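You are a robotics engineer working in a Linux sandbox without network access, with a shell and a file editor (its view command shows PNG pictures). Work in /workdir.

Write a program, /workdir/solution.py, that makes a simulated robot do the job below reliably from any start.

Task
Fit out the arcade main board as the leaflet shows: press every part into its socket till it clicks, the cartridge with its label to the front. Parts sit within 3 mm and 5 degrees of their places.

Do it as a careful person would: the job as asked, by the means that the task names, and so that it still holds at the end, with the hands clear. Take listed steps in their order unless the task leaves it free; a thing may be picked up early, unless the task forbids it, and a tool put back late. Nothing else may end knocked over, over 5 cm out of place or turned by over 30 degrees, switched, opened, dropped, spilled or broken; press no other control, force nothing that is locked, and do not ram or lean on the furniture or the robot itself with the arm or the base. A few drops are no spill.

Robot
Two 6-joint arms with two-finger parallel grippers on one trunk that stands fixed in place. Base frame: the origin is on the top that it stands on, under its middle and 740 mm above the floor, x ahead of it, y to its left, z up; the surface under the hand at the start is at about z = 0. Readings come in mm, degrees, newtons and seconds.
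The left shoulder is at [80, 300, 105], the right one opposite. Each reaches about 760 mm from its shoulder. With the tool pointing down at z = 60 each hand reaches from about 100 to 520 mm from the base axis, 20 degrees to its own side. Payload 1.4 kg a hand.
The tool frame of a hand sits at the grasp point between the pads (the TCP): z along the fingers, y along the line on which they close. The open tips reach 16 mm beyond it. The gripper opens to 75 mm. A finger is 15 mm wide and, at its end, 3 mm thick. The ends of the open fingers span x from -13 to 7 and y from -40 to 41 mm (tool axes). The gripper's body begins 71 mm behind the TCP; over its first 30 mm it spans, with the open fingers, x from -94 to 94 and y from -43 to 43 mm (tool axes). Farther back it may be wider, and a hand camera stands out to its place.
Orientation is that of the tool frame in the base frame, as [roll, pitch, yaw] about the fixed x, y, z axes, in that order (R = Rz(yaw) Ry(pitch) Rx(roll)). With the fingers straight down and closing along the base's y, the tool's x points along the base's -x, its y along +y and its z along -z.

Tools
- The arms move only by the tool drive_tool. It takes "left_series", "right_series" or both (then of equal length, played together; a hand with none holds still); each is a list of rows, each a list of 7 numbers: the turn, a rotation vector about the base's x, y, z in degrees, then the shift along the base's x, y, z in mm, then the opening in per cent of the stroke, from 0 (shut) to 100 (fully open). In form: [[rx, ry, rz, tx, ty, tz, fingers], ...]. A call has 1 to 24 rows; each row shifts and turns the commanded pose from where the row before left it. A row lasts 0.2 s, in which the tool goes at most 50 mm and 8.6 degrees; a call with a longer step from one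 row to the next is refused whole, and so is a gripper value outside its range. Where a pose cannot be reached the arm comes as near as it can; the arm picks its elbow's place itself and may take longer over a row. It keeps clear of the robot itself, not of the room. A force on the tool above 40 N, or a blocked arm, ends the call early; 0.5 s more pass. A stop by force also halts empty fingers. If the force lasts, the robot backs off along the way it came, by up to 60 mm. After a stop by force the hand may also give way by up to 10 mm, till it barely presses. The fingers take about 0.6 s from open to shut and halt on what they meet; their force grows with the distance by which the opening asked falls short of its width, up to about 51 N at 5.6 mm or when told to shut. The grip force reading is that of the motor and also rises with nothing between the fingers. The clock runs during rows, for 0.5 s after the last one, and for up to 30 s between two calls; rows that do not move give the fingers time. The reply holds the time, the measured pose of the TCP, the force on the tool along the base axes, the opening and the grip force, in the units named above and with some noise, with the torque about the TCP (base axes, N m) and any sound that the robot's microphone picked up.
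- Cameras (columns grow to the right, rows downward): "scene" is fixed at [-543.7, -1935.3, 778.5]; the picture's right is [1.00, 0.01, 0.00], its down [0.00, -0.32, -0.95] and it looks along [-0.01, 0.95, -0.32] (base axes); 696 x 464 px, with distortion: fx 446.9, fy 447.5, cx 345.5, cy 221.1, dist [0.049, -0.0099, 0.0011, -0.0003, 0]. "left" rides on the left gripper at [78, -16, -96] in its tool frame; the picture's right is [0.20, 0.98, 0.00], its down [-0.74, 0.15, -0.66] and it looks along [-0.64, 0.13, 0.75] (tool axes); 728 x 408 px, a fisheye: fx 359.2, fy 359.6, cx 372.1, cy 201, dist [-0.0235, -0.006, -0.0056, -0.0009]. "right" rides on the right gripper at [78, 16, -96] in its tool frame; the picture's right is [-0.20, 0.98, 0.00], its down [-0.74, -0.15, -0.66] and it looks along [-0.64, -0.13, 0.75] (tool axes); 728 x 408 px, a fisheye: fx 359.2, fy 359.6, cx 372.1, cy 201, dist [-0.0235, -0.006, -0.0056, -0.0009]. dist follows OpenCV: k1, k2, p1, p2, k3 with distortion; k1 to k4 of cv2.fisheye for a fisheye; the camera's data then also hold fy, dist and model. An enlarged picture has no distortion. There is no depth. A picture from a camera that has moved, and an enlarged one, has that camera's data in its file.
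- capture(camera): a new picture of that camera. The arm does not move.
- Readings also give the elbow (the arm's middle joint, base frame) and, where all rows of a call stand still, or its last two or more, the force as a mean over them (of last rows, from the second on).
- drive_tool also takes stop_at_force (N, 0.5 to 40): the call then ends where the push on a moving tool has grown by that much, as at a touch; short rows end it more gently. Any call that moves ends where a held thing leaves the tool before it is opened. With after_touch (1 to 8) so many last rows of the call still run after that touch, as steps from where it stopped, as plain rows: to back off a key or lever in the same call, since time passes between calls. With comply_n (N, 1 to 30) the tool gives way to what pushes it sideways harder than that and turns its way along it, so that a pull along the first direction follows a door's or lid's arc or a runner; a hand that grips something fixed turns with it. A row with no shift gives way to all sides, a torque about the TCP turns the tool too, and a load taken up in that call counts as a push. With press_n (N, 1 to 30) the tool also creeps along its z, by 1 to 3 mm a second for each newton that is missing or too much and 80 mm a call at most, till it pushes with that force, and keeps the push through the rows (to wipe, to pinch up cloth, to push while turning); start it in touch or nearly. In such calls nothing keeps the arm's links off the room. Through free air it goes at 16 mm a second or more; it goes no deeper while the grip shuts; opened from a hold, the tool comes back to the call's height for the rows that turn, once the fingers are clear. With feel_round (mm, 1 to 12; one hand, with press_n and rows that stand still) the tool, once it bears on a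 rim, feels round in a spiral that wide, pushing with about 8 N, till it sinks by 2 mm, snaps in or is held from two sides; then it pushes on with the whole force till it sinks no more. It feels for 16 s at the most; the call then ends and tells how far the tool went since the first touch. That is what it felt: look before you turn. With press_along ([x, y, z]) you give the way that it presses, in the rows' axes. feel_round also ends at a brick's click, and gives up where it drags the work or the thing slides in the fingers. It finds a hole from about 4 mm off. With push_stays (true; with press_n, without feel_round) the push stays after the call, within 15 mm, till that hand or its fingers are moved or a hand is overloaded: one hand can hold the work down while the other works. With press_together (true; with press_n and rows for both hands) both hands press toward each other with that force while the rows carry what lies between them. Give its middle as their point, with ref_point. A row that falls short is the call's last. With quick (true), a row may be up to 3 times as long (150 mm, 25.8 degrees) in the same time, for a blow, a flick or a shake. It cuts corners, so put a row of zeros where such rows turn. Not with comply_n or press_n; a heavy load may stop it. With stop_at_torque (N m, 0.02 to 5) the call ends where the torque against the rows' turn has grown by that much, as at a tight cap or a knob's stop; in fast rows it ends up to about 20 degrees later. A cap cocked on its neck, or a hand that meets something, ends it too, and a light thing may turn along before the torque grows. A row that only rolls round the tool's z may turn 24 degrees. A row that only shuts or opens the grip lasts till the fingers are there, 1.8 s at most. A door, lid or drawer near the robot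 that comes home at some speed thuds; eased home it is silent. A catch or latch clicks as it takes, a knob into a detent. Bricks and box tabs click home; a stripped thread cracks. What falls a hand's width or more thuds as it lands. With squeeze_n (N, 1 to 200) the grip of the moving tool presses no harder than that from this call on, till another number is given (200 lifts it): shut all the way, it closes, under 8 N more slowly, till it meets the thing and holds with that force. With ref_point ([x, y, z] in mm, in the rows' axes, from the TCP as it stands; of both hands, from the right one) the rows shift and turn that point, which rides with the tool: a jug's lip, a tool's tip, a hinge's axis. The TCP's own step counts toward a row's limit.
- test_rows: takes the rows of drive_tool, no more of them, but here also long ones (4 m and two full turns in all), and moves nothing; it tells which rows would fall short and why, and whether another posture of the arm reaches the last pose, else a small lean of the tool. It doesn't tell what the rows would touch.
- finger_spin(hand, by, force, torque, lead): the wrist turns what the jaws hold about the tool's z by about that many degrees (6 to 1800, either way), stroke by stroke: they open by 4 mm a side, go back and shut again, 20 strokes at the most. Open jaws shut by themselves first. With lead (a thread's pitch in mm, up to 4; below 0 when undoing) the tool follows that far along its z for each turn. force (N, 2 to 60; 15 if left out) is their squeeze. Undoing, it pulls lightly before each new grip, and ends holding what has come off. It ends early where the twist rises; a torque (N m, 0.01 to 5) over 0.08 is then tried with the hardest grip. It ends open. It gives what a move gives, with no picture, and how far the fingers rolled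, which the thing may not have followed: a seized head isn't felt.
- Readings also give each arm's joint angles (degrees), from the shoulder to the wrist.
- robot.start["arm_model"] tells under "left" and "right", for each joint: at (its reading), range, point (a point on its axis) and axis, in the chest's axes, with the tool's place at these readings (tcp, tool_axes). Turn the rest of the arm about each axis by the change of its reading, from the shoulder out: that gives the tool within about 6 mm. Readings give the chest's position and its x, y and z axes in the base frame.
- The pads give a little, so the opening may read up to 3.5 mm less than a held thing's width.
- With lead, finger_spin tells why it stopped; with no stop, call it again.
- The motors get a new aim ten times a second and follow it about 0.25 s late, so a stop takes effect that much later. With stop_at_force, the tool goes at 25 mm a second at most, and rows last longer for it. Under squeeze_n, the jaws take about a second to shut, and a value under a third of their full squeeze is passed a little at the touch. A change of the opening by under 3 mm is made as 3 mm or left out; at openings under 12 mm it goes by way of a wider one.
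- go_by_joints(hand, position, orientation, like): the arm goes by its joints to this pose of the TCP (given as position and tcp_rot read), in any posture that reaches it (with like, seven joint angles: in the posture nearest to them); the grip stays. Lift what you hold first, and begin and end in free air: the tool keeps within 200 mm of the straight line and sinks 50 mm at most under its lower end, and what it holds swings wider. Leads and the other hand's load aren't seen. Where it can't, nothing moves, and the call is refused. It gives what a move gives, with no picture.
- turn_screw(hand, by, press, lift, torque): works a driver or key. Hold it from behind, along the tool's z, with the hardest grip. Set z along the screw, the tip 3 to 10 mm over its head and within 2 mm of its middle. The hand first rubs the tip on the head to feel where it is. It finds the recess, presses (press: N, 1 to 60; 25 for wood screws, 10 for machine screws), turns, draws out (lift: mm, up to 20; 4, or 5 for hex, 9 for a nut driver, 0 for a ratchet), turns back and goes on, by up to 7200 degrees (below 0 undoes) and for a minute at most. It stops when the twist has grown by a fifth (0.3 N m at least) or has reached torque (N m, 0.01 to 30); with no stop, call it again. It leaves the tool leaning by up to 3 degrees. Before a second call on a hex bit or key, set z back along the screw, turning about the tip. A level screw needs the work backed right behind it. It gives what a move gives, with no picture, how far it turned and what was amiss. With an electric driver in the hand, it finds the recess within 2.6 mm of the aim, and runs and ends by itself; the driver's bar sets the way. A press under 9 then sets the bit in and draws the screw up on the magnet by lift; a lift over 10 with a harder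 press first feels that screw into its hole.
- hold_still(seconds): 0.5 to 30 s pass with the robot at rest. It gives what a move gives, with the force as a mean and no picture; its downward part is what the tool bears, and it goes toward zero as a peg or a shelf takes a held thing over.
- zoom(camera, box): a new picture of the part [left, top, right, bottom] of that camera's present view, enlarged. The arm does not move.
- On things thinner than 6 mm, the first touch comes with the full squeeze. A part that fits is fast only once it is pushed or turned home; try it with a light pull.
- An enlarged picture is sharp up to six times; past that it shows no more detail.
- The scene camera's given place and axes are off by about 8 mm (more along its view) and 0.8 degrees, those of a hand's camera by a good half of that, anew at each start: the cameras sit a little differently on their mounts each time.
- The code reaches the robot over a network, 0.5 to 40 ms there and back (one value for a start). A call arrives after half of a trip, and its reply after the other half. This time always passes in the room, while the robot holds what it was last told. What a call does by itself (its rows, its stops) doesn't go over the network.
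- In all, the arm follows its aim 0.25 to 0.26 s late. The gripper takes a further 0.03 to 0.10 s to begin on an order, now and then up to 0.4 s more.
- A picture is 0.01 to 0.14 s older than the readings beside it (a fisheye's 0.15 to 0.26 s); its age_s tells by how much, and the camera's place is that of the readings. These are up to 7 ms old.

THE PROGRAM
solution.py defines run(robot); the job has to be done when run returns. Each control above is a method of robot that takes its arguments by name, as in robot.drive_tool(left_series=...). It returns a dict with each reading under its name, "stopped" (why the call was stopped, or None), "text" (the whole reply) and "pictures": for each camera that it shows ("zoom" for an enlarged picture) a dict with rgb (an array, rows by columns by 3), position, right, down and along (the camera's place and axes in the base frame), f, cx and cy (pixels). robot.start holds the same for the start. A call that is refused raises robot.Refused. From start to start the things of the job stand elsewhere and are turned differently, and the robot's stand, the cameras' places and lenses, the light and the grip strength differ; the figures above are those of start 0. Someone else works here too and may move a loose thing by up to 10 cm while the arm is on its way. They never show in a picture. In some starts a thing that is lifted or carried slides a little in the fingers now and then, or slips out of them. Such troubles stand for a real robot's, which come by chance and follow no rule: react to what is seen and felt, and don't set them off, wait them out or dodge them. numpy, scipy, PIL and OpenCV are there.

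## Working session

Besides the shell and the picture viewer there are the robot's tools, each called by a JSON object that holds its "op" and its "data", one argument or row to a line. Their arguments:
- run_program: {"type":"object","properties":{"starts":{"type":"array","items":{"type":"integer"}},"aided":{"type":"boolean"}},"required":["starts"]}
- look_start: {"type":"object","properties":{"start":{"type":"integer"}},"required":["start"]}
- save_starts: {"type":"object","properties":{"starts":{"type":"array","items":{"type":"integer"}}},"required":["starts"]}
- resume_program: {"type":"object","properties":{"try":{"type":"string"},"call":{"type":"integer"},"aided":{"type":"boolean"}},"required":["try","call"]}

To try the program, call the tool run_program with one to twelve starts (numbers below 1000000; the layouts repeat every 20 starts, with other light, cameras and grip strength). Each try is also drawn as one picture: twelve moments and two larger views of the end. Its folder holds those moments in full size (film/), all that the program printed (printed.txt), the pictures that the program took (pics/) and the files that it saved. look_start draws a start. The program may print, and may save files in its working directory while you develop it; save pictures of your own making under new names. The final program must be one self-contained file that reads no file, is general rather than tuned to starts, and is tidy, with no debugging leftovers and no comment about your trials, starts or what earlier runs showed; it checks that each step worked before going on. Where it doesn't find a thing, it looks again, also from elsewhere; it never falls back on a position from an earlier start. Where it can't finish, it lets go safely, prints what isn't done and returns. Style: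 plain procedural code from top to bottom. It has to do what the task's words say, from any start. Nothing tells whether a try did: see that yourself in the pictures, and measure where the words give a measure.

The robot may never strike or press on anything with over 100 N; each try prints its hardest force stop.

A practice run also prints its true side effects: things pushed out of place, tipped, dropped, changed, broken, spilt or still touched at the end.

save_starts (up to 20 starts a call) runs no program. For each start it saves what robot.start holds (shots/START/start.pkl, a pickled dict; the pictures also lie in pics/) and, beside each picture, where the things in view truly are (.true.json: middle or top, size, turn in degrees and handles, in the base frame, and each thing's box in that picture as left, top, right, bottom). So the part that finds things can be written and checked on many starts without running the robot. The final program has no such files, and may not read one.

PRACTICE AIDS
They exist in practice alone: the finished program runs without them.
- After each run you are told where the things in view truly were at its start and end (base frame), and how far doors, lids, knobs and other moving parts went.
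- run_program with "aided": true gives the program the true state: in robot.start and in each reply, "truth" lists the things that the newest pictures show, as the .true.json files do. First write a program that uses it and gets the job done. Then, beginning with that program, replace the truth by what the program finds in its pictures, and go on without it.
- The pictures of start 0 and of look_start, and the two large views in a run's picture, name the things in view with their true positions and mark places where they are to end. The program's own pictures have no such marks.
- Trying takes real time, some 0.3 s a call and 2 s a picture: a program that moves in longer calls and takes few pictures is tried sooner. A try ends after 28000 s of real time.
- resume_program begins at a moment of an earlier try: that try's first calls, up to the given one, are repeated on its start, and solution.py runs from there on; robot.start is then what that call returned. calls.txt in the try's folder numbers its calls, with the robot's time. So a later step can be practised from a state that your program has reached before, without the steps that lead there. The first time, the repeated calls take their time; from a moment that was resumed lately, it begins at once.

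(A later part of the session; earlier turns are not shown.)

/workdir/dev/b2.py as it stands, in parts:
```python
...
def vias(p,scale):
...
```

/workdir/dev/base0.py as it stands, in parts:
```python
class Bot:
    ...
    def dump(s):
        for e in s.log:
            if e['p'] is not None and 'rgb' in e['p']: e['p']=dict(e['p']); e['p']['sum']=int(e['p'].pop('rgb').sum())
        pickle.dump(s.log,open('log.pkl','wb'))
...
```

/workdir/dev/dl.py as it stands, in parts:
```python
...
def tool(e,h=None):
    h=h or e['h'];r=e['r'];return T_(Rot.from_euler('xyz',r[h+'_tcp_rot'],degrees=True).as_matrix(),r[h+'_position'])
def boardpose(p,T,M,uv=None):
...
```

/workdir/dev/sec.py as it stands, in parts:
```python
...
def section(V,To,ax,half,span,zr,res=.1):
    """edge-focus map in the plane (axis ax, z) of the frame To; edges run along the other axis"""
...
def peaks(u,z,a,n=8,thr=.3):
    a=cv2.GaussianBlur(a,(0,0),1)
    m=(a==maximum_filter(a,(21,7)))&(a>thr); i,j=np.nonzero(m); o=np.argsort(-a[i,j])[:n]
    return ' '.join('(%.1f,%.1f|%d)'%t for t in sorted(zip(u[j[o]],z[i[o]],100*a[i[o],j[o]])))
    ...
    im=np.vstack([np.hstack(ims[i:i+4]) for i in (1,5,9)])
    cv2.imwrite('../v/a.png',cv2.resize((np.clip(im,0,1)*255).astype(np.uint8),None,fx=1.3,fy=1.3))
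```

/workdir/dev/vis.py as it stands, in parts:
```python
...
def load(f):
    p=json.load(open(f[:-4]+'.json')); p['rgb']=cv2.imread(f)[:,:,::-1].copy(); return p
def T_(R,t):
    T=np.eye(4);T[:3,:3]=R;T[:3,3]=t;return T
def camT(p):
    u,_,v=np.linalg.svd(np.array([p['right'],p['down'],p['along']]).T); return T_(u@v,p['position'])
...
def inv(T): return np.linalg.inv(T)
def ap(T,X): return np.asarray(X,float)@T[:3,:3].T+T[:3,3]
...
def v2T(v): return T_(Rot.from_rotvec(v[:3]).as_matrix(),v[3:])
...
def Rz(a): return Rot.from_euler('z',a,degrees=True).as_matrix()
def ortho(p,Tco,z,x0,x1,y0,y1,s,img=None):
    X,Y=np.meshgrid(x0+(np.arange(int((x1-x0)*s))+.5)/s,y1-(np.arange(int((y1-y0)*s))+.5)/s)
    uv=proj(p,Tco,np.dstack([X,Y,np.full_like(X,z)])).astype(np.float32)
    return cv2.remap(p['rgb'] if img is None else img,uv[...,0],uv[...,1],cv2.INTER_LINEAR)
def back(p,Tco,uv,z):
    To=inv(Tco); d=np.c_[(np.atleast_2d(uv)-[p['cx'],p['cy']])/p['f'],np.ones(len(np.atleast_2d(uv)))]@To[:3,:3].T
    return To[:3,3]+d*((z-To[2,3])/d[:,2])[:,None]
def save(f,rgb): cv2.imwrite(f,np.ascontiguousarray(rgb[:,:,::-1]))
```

View /workdir/v/a.png

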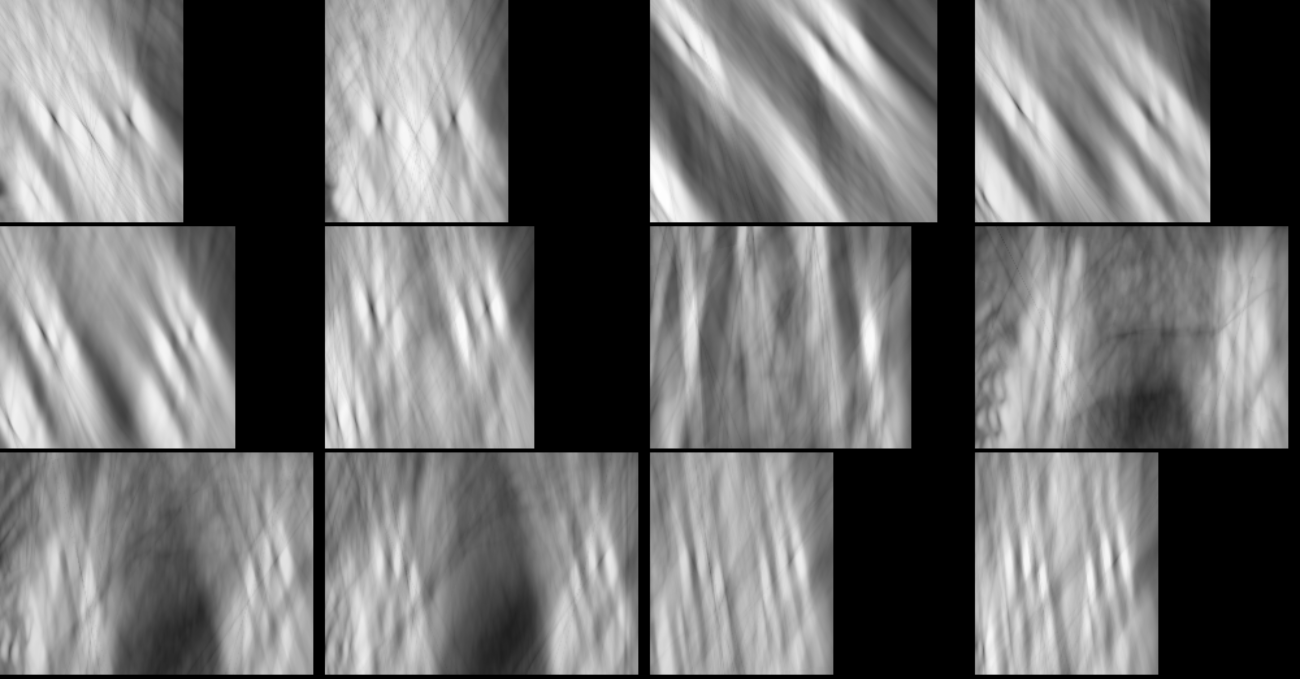

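```bash
cd /workdir/dev; cat > b4.py <<'EOF'
from dl import *
from sec import section,peaks
M,V0=pickle.load(open('b3.pkl','rb')); L=pickle.load(open('l6.pkl','rb'))
V=[(load(f),T) for f,T in V0[2:34]]+[(load(e['f']),e['bp'][0]) for e in L if e['tag']=='cal' and e.get('bp')]
TB=T_(Rz(-94),[240,17,15])
for e in L:
    if e['tag'].startswith('grip'):
        p=load(e['f']); e['bp']=boardpose(p,inv(camT(p))@TB,M)
        if e['tag']=='gripN' and e['bp'] and len(V)<77: V.append((p,e['bp'][0]))
pickle.dump(L,open('l6.pkl','wb'))
X=[]
for p,T in V:
    c=back(p,T,[[364,364]],0); uv=vias(p,p['f']/ap(T,c)[0,2]); X.append(back(p,T,uv,0)[:,:2])
X=np.vstack(X); out=[]
while len(X):
    n=cKDTree(X).query_ball_point(X,.5,return_length=True);i=n.argmax()
    if n[i]<3:break
    d=np.linalg.norm(X-X[i],axis=1);m=X[d<.8];out.append([*np.median(m,0),len(m),m.std(0).max()]);X=X[d>=1.2]
out=np.array(sorted(out));print(len(out));print(' '.join('(%.2f,%.2f|%d %.2f)'%tuple(o) for o in out))
np.save('vias.npy',out)
VV=[v for v in V[32:]]+V[14:20]
for k,(x,y,a,b) in dict(cpu=(-10,-2,23,23),game=(24,58,29,8),keys=(96,56,13,6)).items():
    u,z,m=section(VV,T_(np.eye(3),[x,y,0]),1,b+3,np.linspace(-.3*a,.3*a,5),(-2,15)); print(k,peaks(u,z,m,12))
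# finger profile
G=[e for e in L if e['tag'].startswith('grip')]
ims=[]
for i in (3,0):
    a,o=G[i],G[i+2]
    Ttool=inv(o['bp'][0])@inv(v2T(np.r_[np.radians([.23,0,-.08]),0,0,0]))
    Tbt=inv(o['bp'][0])@inv(camT(o['p']))@tool(o)@inv(v2T(np.r_[np.radians([.23,0,-.08]),2.4,-.9,-5.2]))
    P=T_(np.array([[1,0,0],[0,0,-1],[0,-1,0]]).T*1.,[0,(0 if i else 39),0])
    im=ortho(load(a['f']),a['bp'][0]@Tbt@P,0,-110,40,-30,100,4.5)
    for x in range(-100,41,20): cv2.line(im,(int((x+110)*4.5),0),(int((x+110)*4.5),900),(255,255,0),1);cv2.putText(im,str(x),(int((x+110)*4.5)+2,12),0,.45,(255,255,0))
    for z in range(-20,100,20): cv2.line(im,(0,int((100-z)*4.5)),(900,int((100-z)*4.5)),(255,255,0),1);cv2.putText(im,str(-z),(2,int((100-z)*4.5)-2),0,.45,(255,255,0))
    ims.append((255*(im/255.)**.6).astype(np.uint8))
save('../v/a.png',np.hstack(ims))
EOF
time python3 b4.py
```

```text
57
(-107.75,51.54|8 0.02) (-102.90,-24.80|17 0.02) (-92.05,43.49|16 0.03) (-84.48,36.69|10 0.04) (-82.03,-0.63|21 0.05) (-81.73,-54.67|14 0.02) (-72.44,-43.36|15 0.03) (-57.50,-69.86|10 0.02) (-57.19,48.65|19 0.01) (-57.17,52.07|17 0.01) (-54.16,-5.63|34 0.02) (-53.52,23.65|29 0.02) (-53.47,-42.82|23 0.04) (-42.73,-33.21|32 0.01) (-42.32,12.62|38 0.02) (-36.30,38.20|29 0.02) (-20.73,64.06|24 0.01) (-17.31,-43.21|31 0.06) (-14.88,-37.37|40 0.01) (-8.84,30.86|52 0.02) (-5.31,-73.65|21 0.01) (-1.86,-55.06|22 0.03) (-0.44,-34.79|40 0.01) (7.70,-41.78|39 0.01) (8.38,25.58|48 0.03) (10.72,49.11|35 0.04) (12.38,44.48|27 0.02) (17.26,39.56|34 0.02) (21.22,-10.64|57 0.02) (22.82,-23.66|47 0.01) (29.55,-21.66|51 0.01) (38.97,-4.93|55 0.01) (40.26,44.34|46 0.02) (51.54,22.90|49 0.01) (53.23,-40.48|43 0.02) (55.54,45.34|41 0.01) (57.94,61.29|23 0.04) (58.07,-49.07|40 0.02) (58.68,13.61|50 0.01) (61.67,58.86|30 0.01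) (62.53,-35.01|37 0.05) (62.94,52.45|35 0.01) (62.96,-3.43|36 0.05) (69.66,-23.35|46 0.01) (75.93,-62.61|25 0.02) (75.95,-65.25|23 0.02) (80.48,-7.37|23 0.03) (83.52,-11.64|44 0.01) (84.24,-23.94|38 0.04) (100.47,-45.62|25 0.01) (100.74,-39.60|23 0.01) (101.05,-59.78|17 0.01) (106.07,-8.02|33 0.01) (107.65,37.88|29 0.02) (108.30,72.44|13 0.01) (116.21,13.34|28 0.02) (119.15,-11.22|19 0.03)
cpu (-25.1,0.5|93) (-23.8,4.8|91) (-23.1,-2.0|84) (-22.6,5.0|87) (-22.0,5.5|87) (-21.3,-1.8|87) (-20.7,1.9|94) (18.7,0.5|92) (19.1,3.7|84) (20.1,7.1|88) (20.2,-1.4|92) (21.9,4.7|92)
game (-10.0,-0.4|94) (-8.4,0.8|99) (-7.8,-0.6|99) (-7.0,0.3|93) (-6.8,11.6|93) (-6.4,-1.8|93) (-5.5,11.9|95) (-4.5,10.8|93) (4.2,10.0|97) (5.1,13.3|96) (5.4,8.2|94) (6.8,11.6|96)
keys (-7.8,0.9|94) (-6.9,9.8|88) (-6.7,-1.2|92) (-6.4,6.5|94) (-5.0,7.0|94) (-3.8,5.8|94) (3.3,0.6|89) (3.7,4.8|94) (4.5,8.9|87) (4.9,7.0|88) (6.2,1.7|87) (6.4,6.8|93)Traceback (most recent call last):
  File "/workdir/dev/b4.py", line 32, in <module>
    im=ortho(load(a['f']),a['bp'][0]@Tbt@P,0,-110,40,-30,100,4.5)
                          ~~~~~~~^^^
TypeError: 'NoneType' object is not subscriptable

real	0m13.615s
user	0m12.191s
sys	0m1.617s
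```

View /workdir/v/a.png

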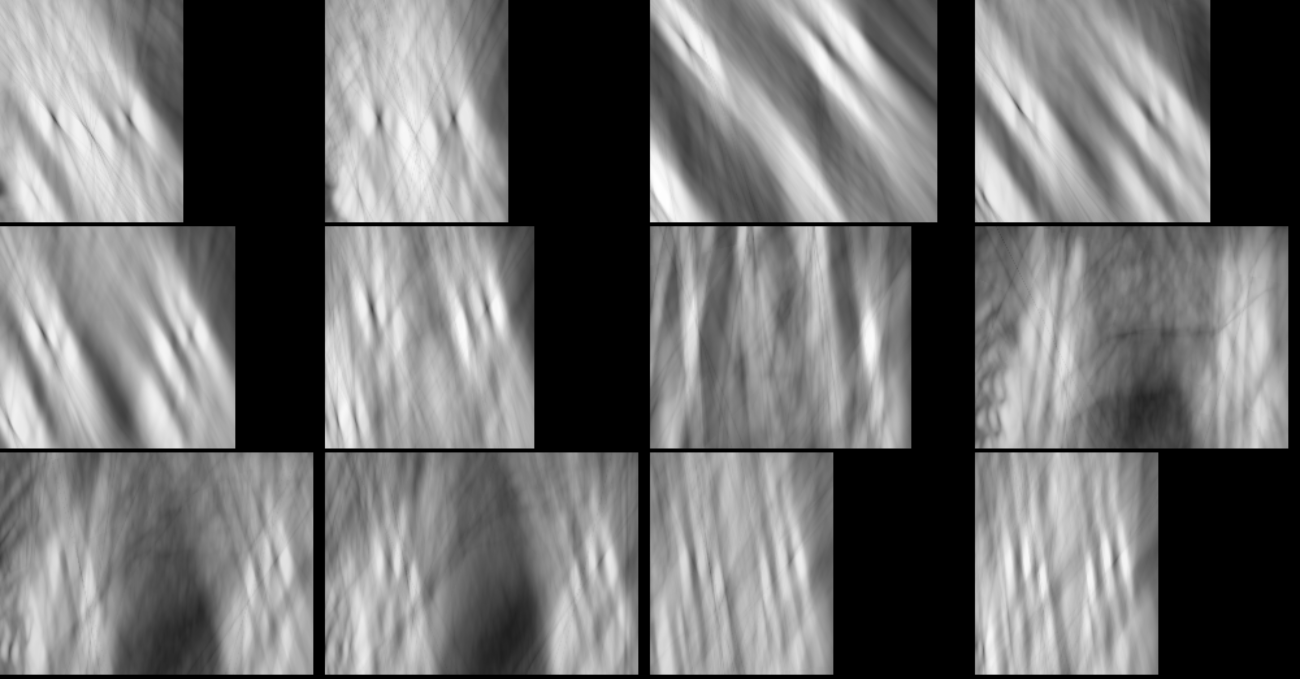

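```bash
cd /workdir/dev; cat > b5.py <<'EOF'
from dl import *
L=pickle.load(open('l6.pkl','rb'))
G=[e for e in L if e['tag'].startswith('grip')]
ims=[]
for i,y in ((3,0),(12,0)):
    a,n,o=G[i],G[i+1],G[i+2]
    Tbt=inv(o['bp'][0])@inv(camT(o['p']))@tool(o)@inv(v2T(np.r_[np.radians([.23,0,-.08]),2.4,-.9,-5.2]))
    P=T_(np.array([[1,0,0],[0,0,-1],[0,1,0]]).T*1.,[0,y,0]) if i==3 else T_(np.array([[0,1,0],[0,0,-1],[-1,0,0]]).T*1.,[0,0,0])
    im=ortho(load(a['f']),n['bp'][0]@Tbt@P,0,-110,50,-30,110,4.5)
    for x in range(-100,41,20): cv2.line(im,(int((x+110)*4.5),0),(int((x+110)*4.5),900),(255,255,0),1);cv2.putText(im,str(x),(int((x+110)*4.5)+2,12),0,.45,(255,255,0))
    for z in range(-20,110,20): cv2.line(im,(0,int((110-z)*4.5)),(900,int((110-z)*4.5)),(255,255,0),1);cv2.putText(im,str(-z),(2,int((110-z)*4.5)-2),0,.45,(255,255,0))
    ims.append((255*(im/255.)**.6).astype(np.uint8))
save('../v/a.png',np.hstack(ims))
EOF
python3 b5.py
```

```text
(no output)
```

View /workdir/v/a.png

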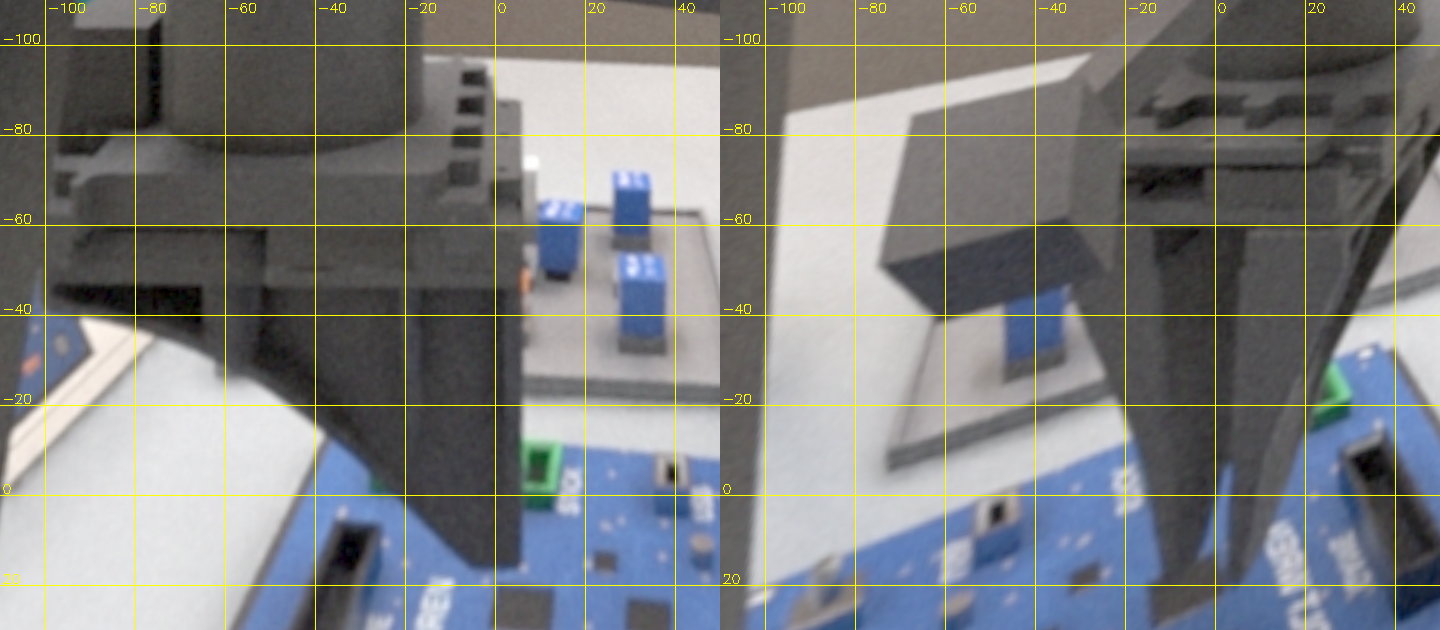

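```bash
mkdir -p /workdir/src; cd /workdir/src; cat > p0_head.py <<'EOF'
"""Fit out the arcade main board: every part pressed into its socket, in the leaflet's order.

Lengths are in mm, angles in degrees, forces in N.  A pose is a 4 x 4 matrix in the base frame.
The yellow vias of the board tell where a hand's camera truly is; from them the program learns
the errors of both arms, and it aims each part by a picture that shows part and board together.
"""
import itertools

import cv2
import numpy as np
from scipy.optimize import least_squares
from scipy.spatial import cKDTree
from scipy.spatial.transform import Rotation

# ---------------------------------------------------------------------------------------------
# The robot

SIDE = {"left": 1, "right": -1}
JOINT_LOW = np.array([-140.0, -85.0, -86.0, -176.0, -86.0, -117.0])
JOINT_HIGH = np.array([140.0, 115.0, 83.0, -3.0, 86.0, 117.0])
STROKE = 75.0
TIP = 16.0
# Errors of an arm: joint zeros (6), sag of joints 2 to 5 per N m (4), lean and shift of its
# foot (2 + 3), turn and shift of its camera (3 + 3).
ERROR_MEAN = np.r_[np.zeros(6), 0.02, 0.1, 0.8, 0.7, np.zeros(11)]
ERROR_SPREAD = np.r_[[2.0] * 6, 0.05, 0.08, 0.3, 0.3, 0.8, 0.8, [1.0] * 3, [0.3] * 3, [3.0] * 3]

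# ---------------------------------------------------------------------------------------------
# The board: origin in the middle of its blue face, x to the right, y to the back

PCB_TOP = 15.6
VIAS = np.array([
    (-107.75, 51.54), (-102.90, -24.80), (-92.05, 43.49), (-84.48, 36.69), (-82.03, -0.63),
    (-81.73, -54.67), (-72.44, -43.36), (-57.50, -69.86), (-57.19, 48.65), (-57.17, 52.07),
    (-54.16, -5.63), (-53.52, 23.65), (-53.47, -42.82), (-42.73, -33.21), (-42.32, 12.62),
    (-36.30, 38.20), (-20.73, 64.06), (-17.31, -43.21), (-14.88, -37.37), (-8.84, 30.86),
    (-5.31, -73.65), (-1.86, -55.06), (-0.44, -34.79), (7.70, -41.78), (8.38, 25.58),
    (10.72, 49.11), (12.38, 44.48), (17.26, 39.56), (21.22, -10.64), (22.82, -23.66),
    (29.55, -21.66), (38.97, -4.93), (40.26, 44.34), (51.54, 22.90), (53.23, -40.48),
    (55.54, 45.34), (57.94, 61.29), (58.07, -49.07), (58.68, 13.61), (61.67, 58.86),
    (62.53, -35.01), (62.94, 52.45), (62.96, -3.43), (69.66, -23.35), (75.93, -62.61),
    (75.95, -65.25), (80.48, -7.37), (83.52, -11.64), (84.24, -23.94), (100.47, -45.62),
    (100.74, -39.60), (101.05, -59.78), (106.07, -8.02), (107.65, 37.88), (108.30, 72.44),
    (116.21, 13.34), (119.15, -11.22)])
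EOF
cat > p1_geom.py <<'EOF'

# What the program knows at present; run() fills it.
state = {}


# ---------------------------------------------------------------------------------------------
# Poses

def turn(axis, angle):
    """The pose turned by an angle about axis 0, 1 or 2."""
    c, s = np.cos(np.radians(angle)), np.sin(np.radians(angle))
    i, j = (axis + 1) % 3, (axis + 2) % 3
    pose = np.eye(4)
    pose[i, i], pose[i, j], pose[j, i], pose[j, j] = c, -s, s, c
    return pose


def shift(x, y, z):
    pose = np.eye(4)
    pose[:3, 3] = x, y, z
    return pose


def nudge(step):
    """The pose of a rotation vector and a shift, given as six numbers."""
    pose = shift(*step[3:6])
    pose[:3, :3] = cv2.Rodrigues(np.radians(np.asarray(step[:3], float)))[0]
    return pose


def inverse(pose):
    back = np.eye(4)
    back[:3, :3] = pose[:3, :3].T
    back[:3, 3] = -pose[:3, :3].T @ pose[:3, 3]
    return back


def place(pose, points):
    return np.asarray(points, float) @ pose[:3, :3].T + pose[:3, 3]


def difference(target, pose):
    """Rotation vector and shift, in the common axes, that lead from a pose to a target."""
    spin = Rotation.from_matrix(target[:3, :3] @ pose[:3, :3].T).as_rotvec(degrees=True)
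    return np.r_[spin, target[:3, 3] - pose[:3, 3]]


def moved(pose, step):
    """The pose after a step as difference() gives it."""
    result = pose.copy()
    result[:3, :3] = nudge(step)[:3, :3] @ pose[:3, :3]
    result[:3, 3] += step[3:]
    return result


def heading(pose):
    return np.degrees(np.arctan2(pose[1, 0], pose[0, 0]))


def wrap(angle):
    return (angle + 180.0) % 360.0 - 180.0


def level(x, y, z, yaw):
    return shift(x, y, z) @ turn(2, yaw)


DOWN = turn(1, 180.0)


# ---------------------------------------------------------------------------------------------
# The arms: ideal chain, and the errors between what the motors read and what is true

def chain(hand, q):
    """The tool's pose at these joint angles, and the frames of the joints."""
    frames = [shift(60, 300 * SIDE[hand], 0) @ turn(2, q[0])]
    for link, axis, angle in (((20, 0, 105), 1, q[1]), ((0, 0, 264), 1, q[2]),
                              ((245, 0, 60), 1, q[3]), ((0, 0, -73.9), 0, q[4]),
                              ((0, 0, 0), 2, q[5])):
        joint = turn(axis, angle)
        joint[:3, 3] = link
        frames.append(frames[-1] @ joint)
    return frames[-1] @ shift(-44, 0, -166.4) @ DOWN, frames


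def joints(hand, pose):
    """Joint angles for a tool pose, and about how many degrees they keep from their ends."""
    wrist = pose[:3, 3] - 44 * pose[:3, 0] - 166.4 * pose[:3, 2] - (60, 300 * SIDE[hand], 105)
    swing = np.arctan2(wrist[1], wrist[0])
    axes = turn(2, -np.degrees(swing))[:3, :3] @ pose[:3, :3]
    pitch = np.arctan2(axes[2, 2], axes[0, 2])
    out = np.hypot(wrist[0], wrist[1]) - 20 - 73.9 * np.cos(pitch)
    up = wrist[2] - 73.9 * np.sin(pitch)
    span = np.hypot(out, up)
    upper = np.arctan2(up, out) + np.arccos(np.clip((6071 + span ** 2) / (528 * span), -1, 1))
    fore = np.arctan2(up - 264 * np.sin(upper), out - 264 * np.cos(upper)) - np.arctan2(60, 245)
    ahead = np.array([np.sin(pitch), 0, -np.cos(pitch)])
    roll = np.arctan2(ahead @ axes[:, 1], ahead @ axes[:, 0])
    q = np.degrees([swing, np.pi / 2 - upper, upper - fore - np.pi / 2, fore - pitch - np.pi / 2,
                    np.arcsin(np.clip(axes[1, 2], -1, 1)), roll])
    return q, min((q - JOINT_LOW).min(), (JOINT_HIGH - q).min(), (510 - span) / 2)


def posture(hand, reading):
    """Joint angles, ideal pose and the torques of the arm's weight at joints 2 to 5."""
    q = joints(hand, reading)[0]
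    ideal, frames = chain(hand, q)
    at = [frame[:3, 3] for frame in frames]
    masses = [(1, 1.0, (at[1] + at[2]) / 2), (2, 1.0, (at[2] + at[3]) / 2), (2, 0.5, at[3]),
              (4, 0.5, at[4]), (4, 0.7, at[4] + 85 * ideal[:3, 2])]
    load = np.zeros(4)
    for j, axis in ((1, 1), (2, 1), (3, 1), (4, 0)):
        lever = sum(mass * (point - at[j]) for link, mass, point in masses if link >= j)
        load[j - 1] = 0.00981 * (lever[0] * frames[j][1, axis] - lever[1] * frames[j][0, axis])
    return q, ideal, load


def arm_error(hand, stance, errors):
    """The motion that takes a pose as read to the true one, in a posture."""
    q, ideal, load = stance
    bent = q + errors[:6]
    bent[1:5] += errors[6:10] * load
    foot = shift(60, 300 * SIDE[hand], 0)
    lean = foot @ nudge(np.r_[errors[10:12], 0, errors[12:15]]) @ inverse(foot)
    return lean @ chain(hand, bent)[0] @ inverse(ideal)


def reading(hand):
    reply = state["reply"]
    pose = shift(*reply[hand + "_position"])
    pose[:3, :3] = Rotation.from_euler("xyz", reply[hand + "_tcp_rot"], degrees=True).as_matrix()
    return pose


def truly(hand, read):
    return arm_error(hand, posture(hand, read), state["errors"][hand]) @ read


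def tool(hand):
    """Where the tool truly is."""
    return truly(hand, reading(hand))


def reading_for(hand, pose):
    """What the motors must read for the tool to be truly at this pose."""
    read = pose
    for _ in range(3):
        read = inverse(arm_error(hand, posture(hand, read), state["errors"][hand])) @ pose
    return read


def reach(hand, pose):
    """Degrees to spare at a true pose; below zero it is out of reach."""
    q, spare = joints(hand, pose)
    if spare < -12 or spare > 25:
        return spare
    return joints(hand, reading_for(hand, pose))[1]


# ---------------------------------------------------------------------------------------------
# Moving

def drive(hand, steps, **options):
    """Runs steps as difference() gives them; tells whether they ran to their end."""
    opening = float(np.clip(100 * state["opening"][hand] / STROKE, 0, 100))
    rows = [[float(value) for value in step] + [opening] for step in steps]
    for first in range(0, len(rows), 24):
        reply = state["robot"].drive_tool(**{hand + "_series": rows[first:first + 24]}, **options)
        state["reply"] = reply
        if reply["stopped"] or "out of reach" in reply["text"]:
            return False
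    return True


def divide(step, length=30.0, angle=7.5):
    count = int(max(np.linalg.norm(step[3:]) / length, np.linalg.norm(step[:3]) / angle)) + 1
    return [np.asarray(step) / count] * count


def steps_through(poses, length=30.0):
    return [step for before, after in zip(poses, poses[1:])
            for step in divide(difference(after, before), length)]


def sweep(hand, start, end):
    """Poses between two readings, evenly spaced in the joints."""
    first, last = joints(hand, start)[0], joints(hand, end)[0]
    count = int(max(np.abs(last - first).max() / 7, np.linalg.norm((end - start)[:3, 3]) / 27)) + 1
    return [start] + [chain(hand, first + (last - first) * i / count)[0]
                      for i in range(1, count)] + [end]


def lead_in(hand, end):
    """A reading just above another, from which every joint comes in from one known side.

    Friction and play then leave the arm the same way each time it comes to rest.
    """
    q = joints(hand, end)[0]
    rise = joints(hand, shift(0, 0, 5) @ end)[0] - q
    rise[1:4] = np.sign(rise[1:4]) * np.maximum(np.abs(rise[1:4]), 0.55)
    rise[[0, 4, 5]] += 0.6, 0.6, 1.0
    return moved(end, difference(chain(hand, q + rise)[0], chain(hand, q)[0]))


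def settle(hand, pose, by_way_of=()):
    """Brings the tool to rest at a true pose near by, or at the end of a list of readings."""
    end = reading_for(hand, pose)
    lead = lead_in(hand, end)
    steps = steps_through([reading(hand), *by_way_of, lead])
    return drive(hand, steps + [np.zeros(6)] + [difference(end, lead) / 2] * 2 + [np.zeros(6)])


def glide(hand, pose, length=20.0, **options):
    """Moves the tool along a straight line to a true pose."""
    return drive(hand, steps_through([reading(hand), reading_for(hand, pose)], length), **options)


def set_opening(hand, width, **options):
    state["opening"][hand] = width
    return drive(hand, [np.zeros(6)] * 2, **options)


def grip_width(hand):
    return state["reply"][hand + "_grip_width"]
EOF
cat > p2_board.py <<'EOF'


# ---------------------------------------------------------------------------------------------
# Pictures

def with_pose(hand, picture):
    """Adds to a picture the camera's pose as read and as it truly is."""
    u, _, v = np.linalg.svd(np.array([picture["right"], picture["down"], picture["along"]]).T)
    read = shift(*picture["position"])
    read[:3, :3] = u @ v
    picture = dict(picture, hand=hand, read=read, stance=posture(hand, reading(hand)))
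    picture["camera"] = camera_pose(picture, state["errors"][hand])
    return picture


def camera_pose(picture, errors):
    return arm_error(picture["hand"], picture["stance"], errors) @ picture["read"] @ nudge(errors[15:])


def lens_mount(hand):
    """The camera's true pose in the tool's frame."""
    return state["mount"][hand] @ nudge(state["errors"][hand][15:])


def through_fisheye(lens, rays):
    angle = np.arctan2(np.hypot(rays[..., 0], rays[..., 1]), rays[..., 2])
    bent = angle * (1 + sum(k * angle ** (2 * i + 2) for i, k in enumerate(lens["dist"])))
    scale = bent / np.maximum(np.hypot(rays[..., 0], rays[..., 1]), 1e-9)
    return rays[..., :2] * scale[..., None] * (lens["f"], lens["fy"]) + (lens["cx"], lens["cy"])


def pixels(picture, points):
    """Where points, given in the camera's frame, show in a picture."""
    if picture.get("model") == "fisheye":
        return through_fisheye(picture, points)
    depth = np.maximum(points[..., 2:], 1e-3)
    return points[..., :2] / depth * picture["f"] + (picture["cx"], picture["cy"])


def on_plane(picture, spots, height, camera=None):
    """The points at a height that show at these spots of an enlarged picture."""
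    camera = picture["camera"] if camera is None else camera
    rays = np.c_[(spots - (picture["cx"], picture["cy"])) / picture["f"], np.ones(len(spots))]
    rays = rays @ camera[:3, :3].T
    return camera[:3, 3] + rays * ((height - camera[2, 3]) / np.minimum(rays[:, 2], -1e-3))[:, None]


def sample(image, spots):
    return cv2.remap(image, spots[..., 0].astype(np.float32), spots[..., 1].astype(np.float32),
                     cv2.INTER_LINEAR, borderMode=cv2.BORDER_REPLICATE)


def wide_picture(hand):
    return with_pose(hand, state["robot"].capture(camera=hand)["pictures"][hand])


def zoom(hand, right, down, half):
    """An enlarged picture round a direction; all three are tangents of angles off the axis."""
    lens = state["robot"].start["pictures"][hand]
    height, width = lens["rgb"].shape[:2]
    down = max(down, -0.52)
    ends = through_fisheye(lens, np.array([[right - half, down, 1], [right + half, down, 1]]))
    row = float(np.clip(ends[:, 1].mean(), 10, height - 11))
    left = float(np.clip(ends[0, 0], 0, width - 61))
    box = [left, row - 10, float(np.clip(ends[1, 0], left + 60, width - 1)), row + 10]
    reply = state["robot"].zoom(camera=hand, box=[int(round(value)) for value in box])
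    return with_pose(hand, reply["pictures"]["zoom"])


def zoom_on(hand, points, least=0.17, most=0.8):
    """An enlarged picture that shows these points."""
    seen = place(inverse(tool(hand) @ lens_mount(hand)), points)
    tangents = np.clip(seen[:, :2] / np.maximum(seen[:, 2:], 10), -1.3, 1.3)
    low, high = tangents.min(0), tangents.max(0)
    low[1] = min(low[1], -1.04 - high[1]) if low[1] + high[1] < -1.04 and False else low[1]
    half = max((high - low).max() / 2, -0.52 - low[1])
    return zoom(hand, *(low + high) / 2, np.clip(half, least, most))


# ---------------------------------------------------------------------------------------------
# Finding the board by its vias

def find_vias(picture):
    """Middles of the small yellow dots on blue, in pixels."""
    rgb = picture["rgb"].astype(np.float32)
    size = len(rgb)
    middle = on_plane(picture, np.array([[size / 2, size / 2]]), PCB_TOP)[0]
    radius = np.clip(0.75 * picture["f"] / place(inverse(picture["camera"]), middle)[2], 1.2, 12)
    light = cv2.GaussianBlur(rgb.mean(2), (0, 0), 8) + 15
    yellow = cv2.GaussianBlur(0.7 * rgb[..., 0] + 0.3 * rgb[..., 1] - rgb[..., 2], (0, 0), 0.5 * radius)
    half = int(2.2 * radius) + 2
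    ground = cv2.morphologyEx(yellow, cv2.MORPH_OPEN,
                              cv2.getStructuringElement(cv2.MORPH_ELLIPSE, (2 * half + 1,) * 2))
    dots = (yellow - ground) / light
    peaks = (dots == cv2.dilate(dots, np.ones((half + 1 | 1,) * 2))) & (dots > 0.3)
    peaks &= (ground < -0.2 * light) & (yellow > 0.15 * ground)
    half += 1
    rows, columns = np.mgrid[-half:half + 1, -half:half + 1]
    found = []
    for v, u in zip(*np.nonzero(peaks)):
        if min(u, v) < half or max(u, v) >= size - half:
            continue
        patch = dots[v - half:v + half + 1, u - half:u + half + 1] / dots[v, u]
        labels = cv2.connectedComponents((patch > 0.4).astype(np.uint8))[1]
        dot = labels == labels[half, half]
        if dot[1:-1, 1:-1].sum() == dot.sum():
            weight = np.clip(patch - 0.4, 0, 0.3) * dot
            found.append((u + (weight * columns).sum() / weight.sum(),
                          v + (weight * rows).sum() / weight.sum()))
    return np.array(found).reshape(-1, 2)


def guess_board_poses(points):
    """Level poses of the board that bring many vias near these points, the best first."""
    seen, known = points[:, 0] + 1j * points[:, 1], VIAS[:, 0] + 1j * VIAS[:, 1]
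    a, b = np.nonzero(~np.eye(len(known), dtype=bool))
    pairs = [(i, j) for i, j in itertools.combinations(range(len(seen)), 2)
             if 20 < abs(seen[i] - seen[j]) < 70]
    tree, guesses = cKDTree(VIAS), []
    for i, j in pairs[::len(pairs) // 25 + 1]:
        factor = (known[b] - known[a]) / (seen[j] - seen[i])
        fits = np.abs(np.abs(factor) - 1) < 0.14
        mapped = known[a][fits, None] + factor[fits, None] * (seen - seen[i])
        miss, nearest = tree.query(np.dstack([mapped.real, mapped.imag]))
        allowed = 0.8 + 0.04 * np.abs(seen - (seen[i] + seen[j]) / 2)
        score = np.clip(1 - (miss / allowed) ** 2, 0, 1).sum(1)
        for k in np.argsort(-score)[:1]:
            guesses.append((score[k], miss[k] < allowed, nearest[k], -np.angle(factor[fits][k], deg=True)))
    for _, hit, nearest, yaw in sorted(guesses, key=lambda guess: -guess[0])[:4]:
        pose = turn(2, yaw)
        pose[:2, 3] = (points[hit] - place(pose, np.c_[VIAS[nearest[hit]], np.zeros(hit.sum())]))[:, :2].mean(0)
        yield shift(0, 0, PCB_TOP) @ pose, hit, nearest


def fit_board(picture, spots, pose, hit, nearest, trust):
    """Fits the board's pose to matched vias and takes in further ones; gives pose and count."""
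    view, tree = inverse(picture["camera"]), cKDTree(VIAS)
    for allowed in (3.0, 1.5, 0.8, 0.4, 0.4):
        if hit.sum() < 4:
            return pose, 0
        vias = np.c_[VIAS[nearest[hit]], np.zeros(hit.sum())]

        def misfit(step):
            trial = pose @ nudge(step)
            off = pixels(picture, place(view @ trial, vias)) - spots[hit]
            return np.r_[off.ravel(), trust * trial[2, :2] * 57.3, trust * 0.2 * (trial[2, 3] - PCB_TOP)]

        pose = pose @ nudge(least_squares(misfit, np.zeros(6), loss="soft_l1", f_scale=allowed / 2).x)
        miss, nearest = tree.query(on_plane(picture, spots, 0, inverse(pose) @ picture["camera"])[:, :2])
        hit = miss < allowed
    return pose, len(set(nearest[hit]))


def see_board(picture):
    """The board's pose as this picture shows it, or None; counts the vias in picture["vias"]."""
    spots = find_vias(picture)
    picture["vias"] = 0
    if len(spots) < 4:
        return None
    points = on_plane(picture, spots, PCB_TOP)
    trust = 0.5 if state["calibrated"][picture["hand"]] else 0.02
    if state["board"] is not None:
        miss, nearest = cKDTree(VIAS).query(place(inverse(state["board"]), points)[:, :2])
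        pose, count = fit_board(picture, spots, state["board"], miss < 3.5, nearest, trust)
        if count >= max(5, 0.4 * len(spots)) or count >= 9:
            picture["vias"] = count
            return pose
    for guess in guess_board_poses(points):
        pose, count = fit_board(picture, spots, *guess, trust)
        if count >= max(7, 0.3 * len(spots)):
            picture["vias"] = count
            return pose
    return None


def levelled(pose, height):
    return level(pose[0, 3], pose[1, 3], height, heading(pose))


def blue_patch(picture):
    """Middle of the largest blue patch on the bench, or None."""
    grid = np.stack(np.meshgrid(np.arange(60, 560, 3.0), np.arange(-400, 400, 3.0), [PCB_TOP]), -1)[:, :, 0]
    spots = pixels(picture, place(inverse(picture["camera"]), grid))
    height, width = picture["rgb"].shape[:2]
    rgb = sample(picture["rgb"], spots).astype(float)
    blue = (rgb[..., 2] > 1.5 * rgb[..., 0] + 10) & (rgb[..., 2] > 1.15 * rgb[..., 1])
    blue &= (spots > 0).all(2) & (spots < (width, height)).all(2)
    blue = cv2.morphologyEx(blue.astype(np.uint8), cv2.MORPH_CLOSE, np.ones((5, 5)))
    count, labels, stats, _ = cv2.connectedComponentsWithStats(blue)
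    if count < 2 or stats[1:, 4].max() < 900:
        return None
    return grid[labels == 1 + stats[1:, 4].argmax()].mean(0)


# ---------------------------------------------------------------------------------------------
# Learning the errors of the arms

def note_view(picture, board):
    """Keeps a sight of the board for fit_arms()."""
    state["views"].append(dict(hand=picture["hand"], stance=picture["stance"], read=picture["read"],
                               board=inverse(picture["camera"]) @ board, spell=state["spell"]))


def fit_arms():
    """Finds the errors that make the board lie level and still in all views."""
    views, hands, size = state["views"], list(SIDE), len(ERROR_MEAN)
    remembered = {}

    def boards(hand, errors):
        key = hand, errors.tobytes()
        if key not in remembered:
            remembered[key] = {i: camera_pose(view, errors) @ view["board"]
                               for i, view in enumerate(views) if view["hand"] == hand}
        return remembered[key]

    def misfit(both):
        errors = dict(zip(hands, both.reshape(2, size)))
        seen = {**boards("left", errors["left"]), **boards("right", errors["right"])}
        terms = [(errors[hand] - ERROR_MEAN) / ERROR_SPREAD for hand in hands]
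        for i, view in enumerate(views):
            terms.append(np.r_[seen[i][2, :2] * 57.3 / 0.07, (seen[i][2, 3] - PCB_TOP) / 0.3])
            if i and views[i - 1]["spell"] == view["spell"]:
                drift = np.r_[(seen[i] - seen[i - 1])[:2, 3] / 0.5,
                              wrap(heading(seen[i]) - heading(seen[i - 1])) / 0.15]
                terms.append(drift / (1 + (drift @ drift) / state["doubt"] ** 2) ** 0.4)
        for hand, tips in state["tips"].items():
            sight = place(inverse(state["mount"][hand] @ nudge(errors[hand][15:])), FINGERTIPS)
            terms.append((sight[:, :2] / sight[:, 2:] - tips).ravel() / 0.002)
        return np.concatenate(terms)

    both = np.r_[state["errors"]["left"], state["errors"]["right"]]
    for state["doubt"] in (40.0, 6.0):
        both = least_squares(misfit, both, x_scale=np.tile(ERROR_SPREAD, 2), max_nfev=6).x
    state["errors"] = dict(zip(hands, both.reshape(2, size)))
    state["board"] = levelled(camera_pose(views[-1], state["errors"][views[-1]["hand"]]) @ views[-1]["board"], PCB_TOP)
    return misfit(both)


FINGERTIPS = np.array([[5.0, -38.7, 15.6], [5.0, 38.7, 15.6]])


def find_fingertips(hand, pictures):
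    """Directions of the open fingertips, which alone stay dark while the background changes."""
    picture = pictures[0]
    brightest = cv2.GaussianBlur(np.max([each["rgb"].max(2) for each in pictures], 0).astype(np.float32), (0, 0), 1)
    tips = []
    for u, v in pixels(picture, place(inverse(lens_mount(hand)), FINGERTIPS)).astype(int):
        half = int(0.11 * picture["f"])
        patch = brightest[v - half:v + half, u - half:u + half]
        dark, bright = np.percentile(patch[-half // 2:], 5), np.percentile(patch[:half], 40)
        _, labels, stats, _ = cv2.connectedComponentsWithStats((patch < 0.6 * dark + 0.4 * bright).astype(np.uint8))
        touching = [k for k in set(labels[-1]) if k]
        if not touching or bright < dark + 25:
            return None
        rows, columns = np.nonzero(labels == max(touching, key=lambda k: stats[k, 4]))
        end = rows < rows.min() + 0.005 * picture["f"]
        if rows.min() == 0:
            return None
        tips.append((u - half + columns[end].mean(), v - half + rows.min() - 0.5))
    return (np.array(tips) - (picture["cx"], picture["cy"])) / picture["f"]
EOF
cat > t_drag.py <<'EOF'


def fly(hand, pose):
    end = reading_for(hand, pose)
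    return settle(hand, pose, sweep(hand, reading(hand), lead_in(hand, end))[1:-1])


def facing(hand, x, y, z, roll=0.0, lean=0.0, side=0.0):
    """Tool pose whose heading is counted from the line out of the arm's foot."""
    out = np.degrees(np.arctan2(y - 300 * SIDE[hand], x - 60))
    return shift(x, y, z) @ turn(2, out) @ turn(1, -lean) @ turn(0, side) @ turn(2, roll) @ DOWN


def view_pose(hand, target, height, roll, side=0.0, ahead=15.0):
    """A reachable pose from which the camera looks at a point from a tool height."""
    for lean in (0, 5, 10, 15, 20, 25, 30):
        pose = facing(hand, *target[:2], height, roll, lean, side)
        for _ in range(3):
            camera = pose @ lens_mount(hand)
            ray = camera[:3, :3] @ (0, -0.3, 1)
            hit = camera[:3, 3] + ray * (target[2] - camera[2, 3]) / ray[2]
            pose = facing(hand, *(pose[:2, 3] + target[:2] - hit[:2]), height, roll, lean, side)
        if reach(hand, pose) > 4:
            return pose


def calibrate(hand, target):
    pictures = []
    s = SIDE[hand]
    for height, roll, side, dx, dy in ((130, 0, 0, 0, 0), (125, 70, 8, -30, 30), (95, 30, -10, 40, 40), (95, -30, 0, -50, 0), (120, -80, 8, 0, -30), (90, -60, -8, 20, 40), (100, 0, 8, -20, -40)):
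        aim = target + (dx, dy * s, 0)
        pose = view_pose(hand, aim, height, roll * s, side)
        if pose is None: print('no view'); continue
        ok = fly(hand, pose)
        picture = zoom(hand, 0, -0.25, 0.55)
        board = see_board(picture)
        pictures.append(picture)
        if board is not None:
            note_view(picture, board)
            if len(pictures) == 1: fit_arms()
            target = state["board"][:3, 3]
        print(hand, ok, picture['vias'], None if board is None else (board[:3, 3].round(1), round(heading(board), 1)), difference(pose, tool(hand)).round(1))
    r = fit_arms(); print('rms', r[42:].std().round(2), 'err', state['errors'][hand].round(2))
    tips = find_fingertips(hand, pictures)
    if tips is not None:
        m = lens_mount(hand); rays = np.c_[tips, [1, 1]] @ m[:3, :3].T
        print('tips', [(m[:3, 3] + r * (15.6 - m[2, 3]) / r[2]).round(1) for r in rays])
        state['tips'][hand] = tips
        r = fit_arms(); print('rms', r[42:].std().round(2), 'err', state['errors'][hand].round(2))
    else: print('no tips')
    state['calibrated'][hand] = True
    print('board', state['board'][:3, 3].round(1), heading(state['board']))


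def main(robot):
    state.update(robot=robot, reply=robot.start, opening=dict(left=STROKE, right=STROKE), board=None, views=[], spell=0, tips={},
                 errors={hand: ERROR_MEAN.copy() for hand in SIDE}, calibrated=dict(left=False, right=False), mount={})
    for hand in SIDE:
        state["mount"][hand] = inverse(reading(hand)) @ with_pose(hand, robot.start["pictures"][hand])["read"]
    middle = []
    for hand in SIDE:
        fly(hand, facing(hand, 250, 220 * SIDE[hand], 155, 0, 3))
        middle.append(blue_patch(wide_picture(hand)))
        fly(hand, facing(hand, 260, 370 * SIDE[hand], 150, 0, 3))
    print(middle)
    target = np.mean([m for m in middle if m is not None], 0)
    for hand in SIDE:
        calibrate(hand, target)
        target = state['board'][:3, 3]
        for x, y, roll in ((260, 280, 0), (340, 280, 0), (420, 280, 0), (330, 300, -70)):
            pose = facing(hand, x, y * SIDE[hand] + 0.5 * target[1], 135, roll * SIDE[hand], 0)
            if reach(hand, pose) < 2: pose = facing(hand, x, y * SIDE[hand] + 0.5 * target[1], 135, roll * SIDE[hand], 10)
            fly(hand, pose); keep(zoom(hand, 0, -0.35, 0.6), 'tray')
        fly(hand, facing(hand, 260, 370 * SIDE[hand], 150, 0, 3))
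    hand = 'left' if target[1] > 0 else 'right'
    if DRAG:
        goal = level(250, 0, PCB_TOP, -90); board = state['board']; spin = wrap(-90 - heading(board))
        best = max((min(reach(hand, shift(0, 0, 40) @ board @ g), reach(hand, goal @ g)) - 1000 * (abs(joints(hand, board @ g)[0][5] + spin - joints(hand, goal @ g)[0][5]) > 100), k, g) for k in range(4) for g in [shift(-10, -3, TIP + 1) @ turn(2, 90 * k) @ DOWN])
        print(best[:2], spin); g = best[2]
        fly(hand, shift(0, 0, 90) @ board @ g) if reach(hand, shift(0, 0, 90) @ board @ g) > 2 else None
        set_opening(hand, 58)
        for z in (20, 8, 8):
            settle(hand, shift(0, 0, z) @ board @ g)
            p = zoom(hand, 0, -0.25, 0.55); board = see_board(p); print(p['vias'], difference(board @ g, tool(hand)).round(2))
        glide(hand, board @ g, 4)
        p = zoom(hand, 0, -0.25, 0.55); board = see_board(p); print(p['vias'], difference(board @ g, tool(hand)).round(2))
        set_opening(hand, 0, squeeze_n=30); print(state['reply']['text'])
        n = 12
        for i in range(1, n + 1):
            b = level(*(board[:3, 3] + (goal - board)[:3, 3] * i / n), heading(board) + spin * i / n)
            ok = glide(hand, b @ g, 10); r = state['reply']
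            print(ok, r[hand + '_contact_force'], r[hand + '_ft_torque'], grip_width(hand), difference(b @ g, tool(hand)).round(1))
        set_opening(hand, 58)
        glide(hand, shift(0, 0, 70) @ tool(hand))
        state['board'] = None
        p = zoom(hand, 0, -0.25, 0.55); board = see_board(p); print(board[:3, 3], heading(board))
        fly(hand, facing(hand, 220, 100 * SIDE[hand], 120, -110 * SIDE[hand], 0)); wide_picture(hand)
DRAG = True
EOF
cat > dev_tail.py <<'EOF'


import pickle, traceback
KEPT = []
def keep(picture, tag, **more):
    KEPT.append(dict({k: v for k, v in picture.items() if k != 'rgb'}, tag=tag, n=COUNT[0], **more))
COUNT = [0]
class Recorder:
    def __init__(s, robot): s.robot = robot; s.start = robot.start; s.log = []; s.Refused = robot.Refused
    def __getattr__(s, name):
        def call(**kw):
            r = getattr(s.robot, name)(**kw)
            slim = dict(r); slim['pictures'] = {c: {k: v for k, v in p.items() if k != 'rgb'} for c, p in r.get('pictures', {}).items()}
            COUNT[0] += len(slim['pictures'])
            s.log.append((name, kw, slim)); return r
        return call
def run(robot):
    np.set_printoptions(suppress=True, linewidth=200)
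    rec = Recorder(robot)
    try: main(rec)
    finally:
        start = dict(robot.start); start['pictures'] = {c: {k: v for k, v in p.items() if k != 'rgb'} for c, p in start['pictures'].items()}
        pickle.dump(dict(start=start, log=rec.log, kept=KEPT, state={k: v for k, v in state.items() if k not in ('robot', 'reply')}), open('log.pkl', 'wb'))
EOF
cat p0_head.py p1_geom.py p2_board.py t_drag.py dev_tail.py > ../solution.py; cd ..; python3 -c "
from solution import *
import pickle
for h in SIDE:
  q=np.array([20,30,-30,-25,15,50.]);T=chain(h,q)[0];print(joints(h,T))
st=pickle.load(open('shots/0/start.pkl','rb'));state['reply']=st
for h in SIDE: print(joints(h,reading(h)),st[h+'_joint angles'],posture(h,reading(h))[2])
"
```

```text
(array([ 20.,  30., -30., -25.,  15.,  50.]), np.float64(17.59913395698669))
(array([ 20.,  30., -30., -25.,  15.,  50.]), np.float64(17.59913395698669))
(array([ -0.40685764,  25.10489188, -14.09379995, -10.21253215,
        -0.20567553,   0.4068206 ]), np.float64(7.212532151578609)) [0.4, 25.1, 0.0, 75.8, 79.8, 89.8, 0.4] [ 8.93350402e+00  5.41731565e+00 -2.02594762e-02  2.09509081e-03]
(array([  0.36109938,  25.8453762 , -16.3012163 ,  -8.24500654,
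         0.11045777,  -0.46098155]), np.float64(5.245006538758846)) [0.4, 25.8, 0.0, 73.7, 81.7, 89.9, 0.5] [ 9.00903013e+00  5.39614960e+00 -3.29578481e-02 -1.12498744e-03]
```

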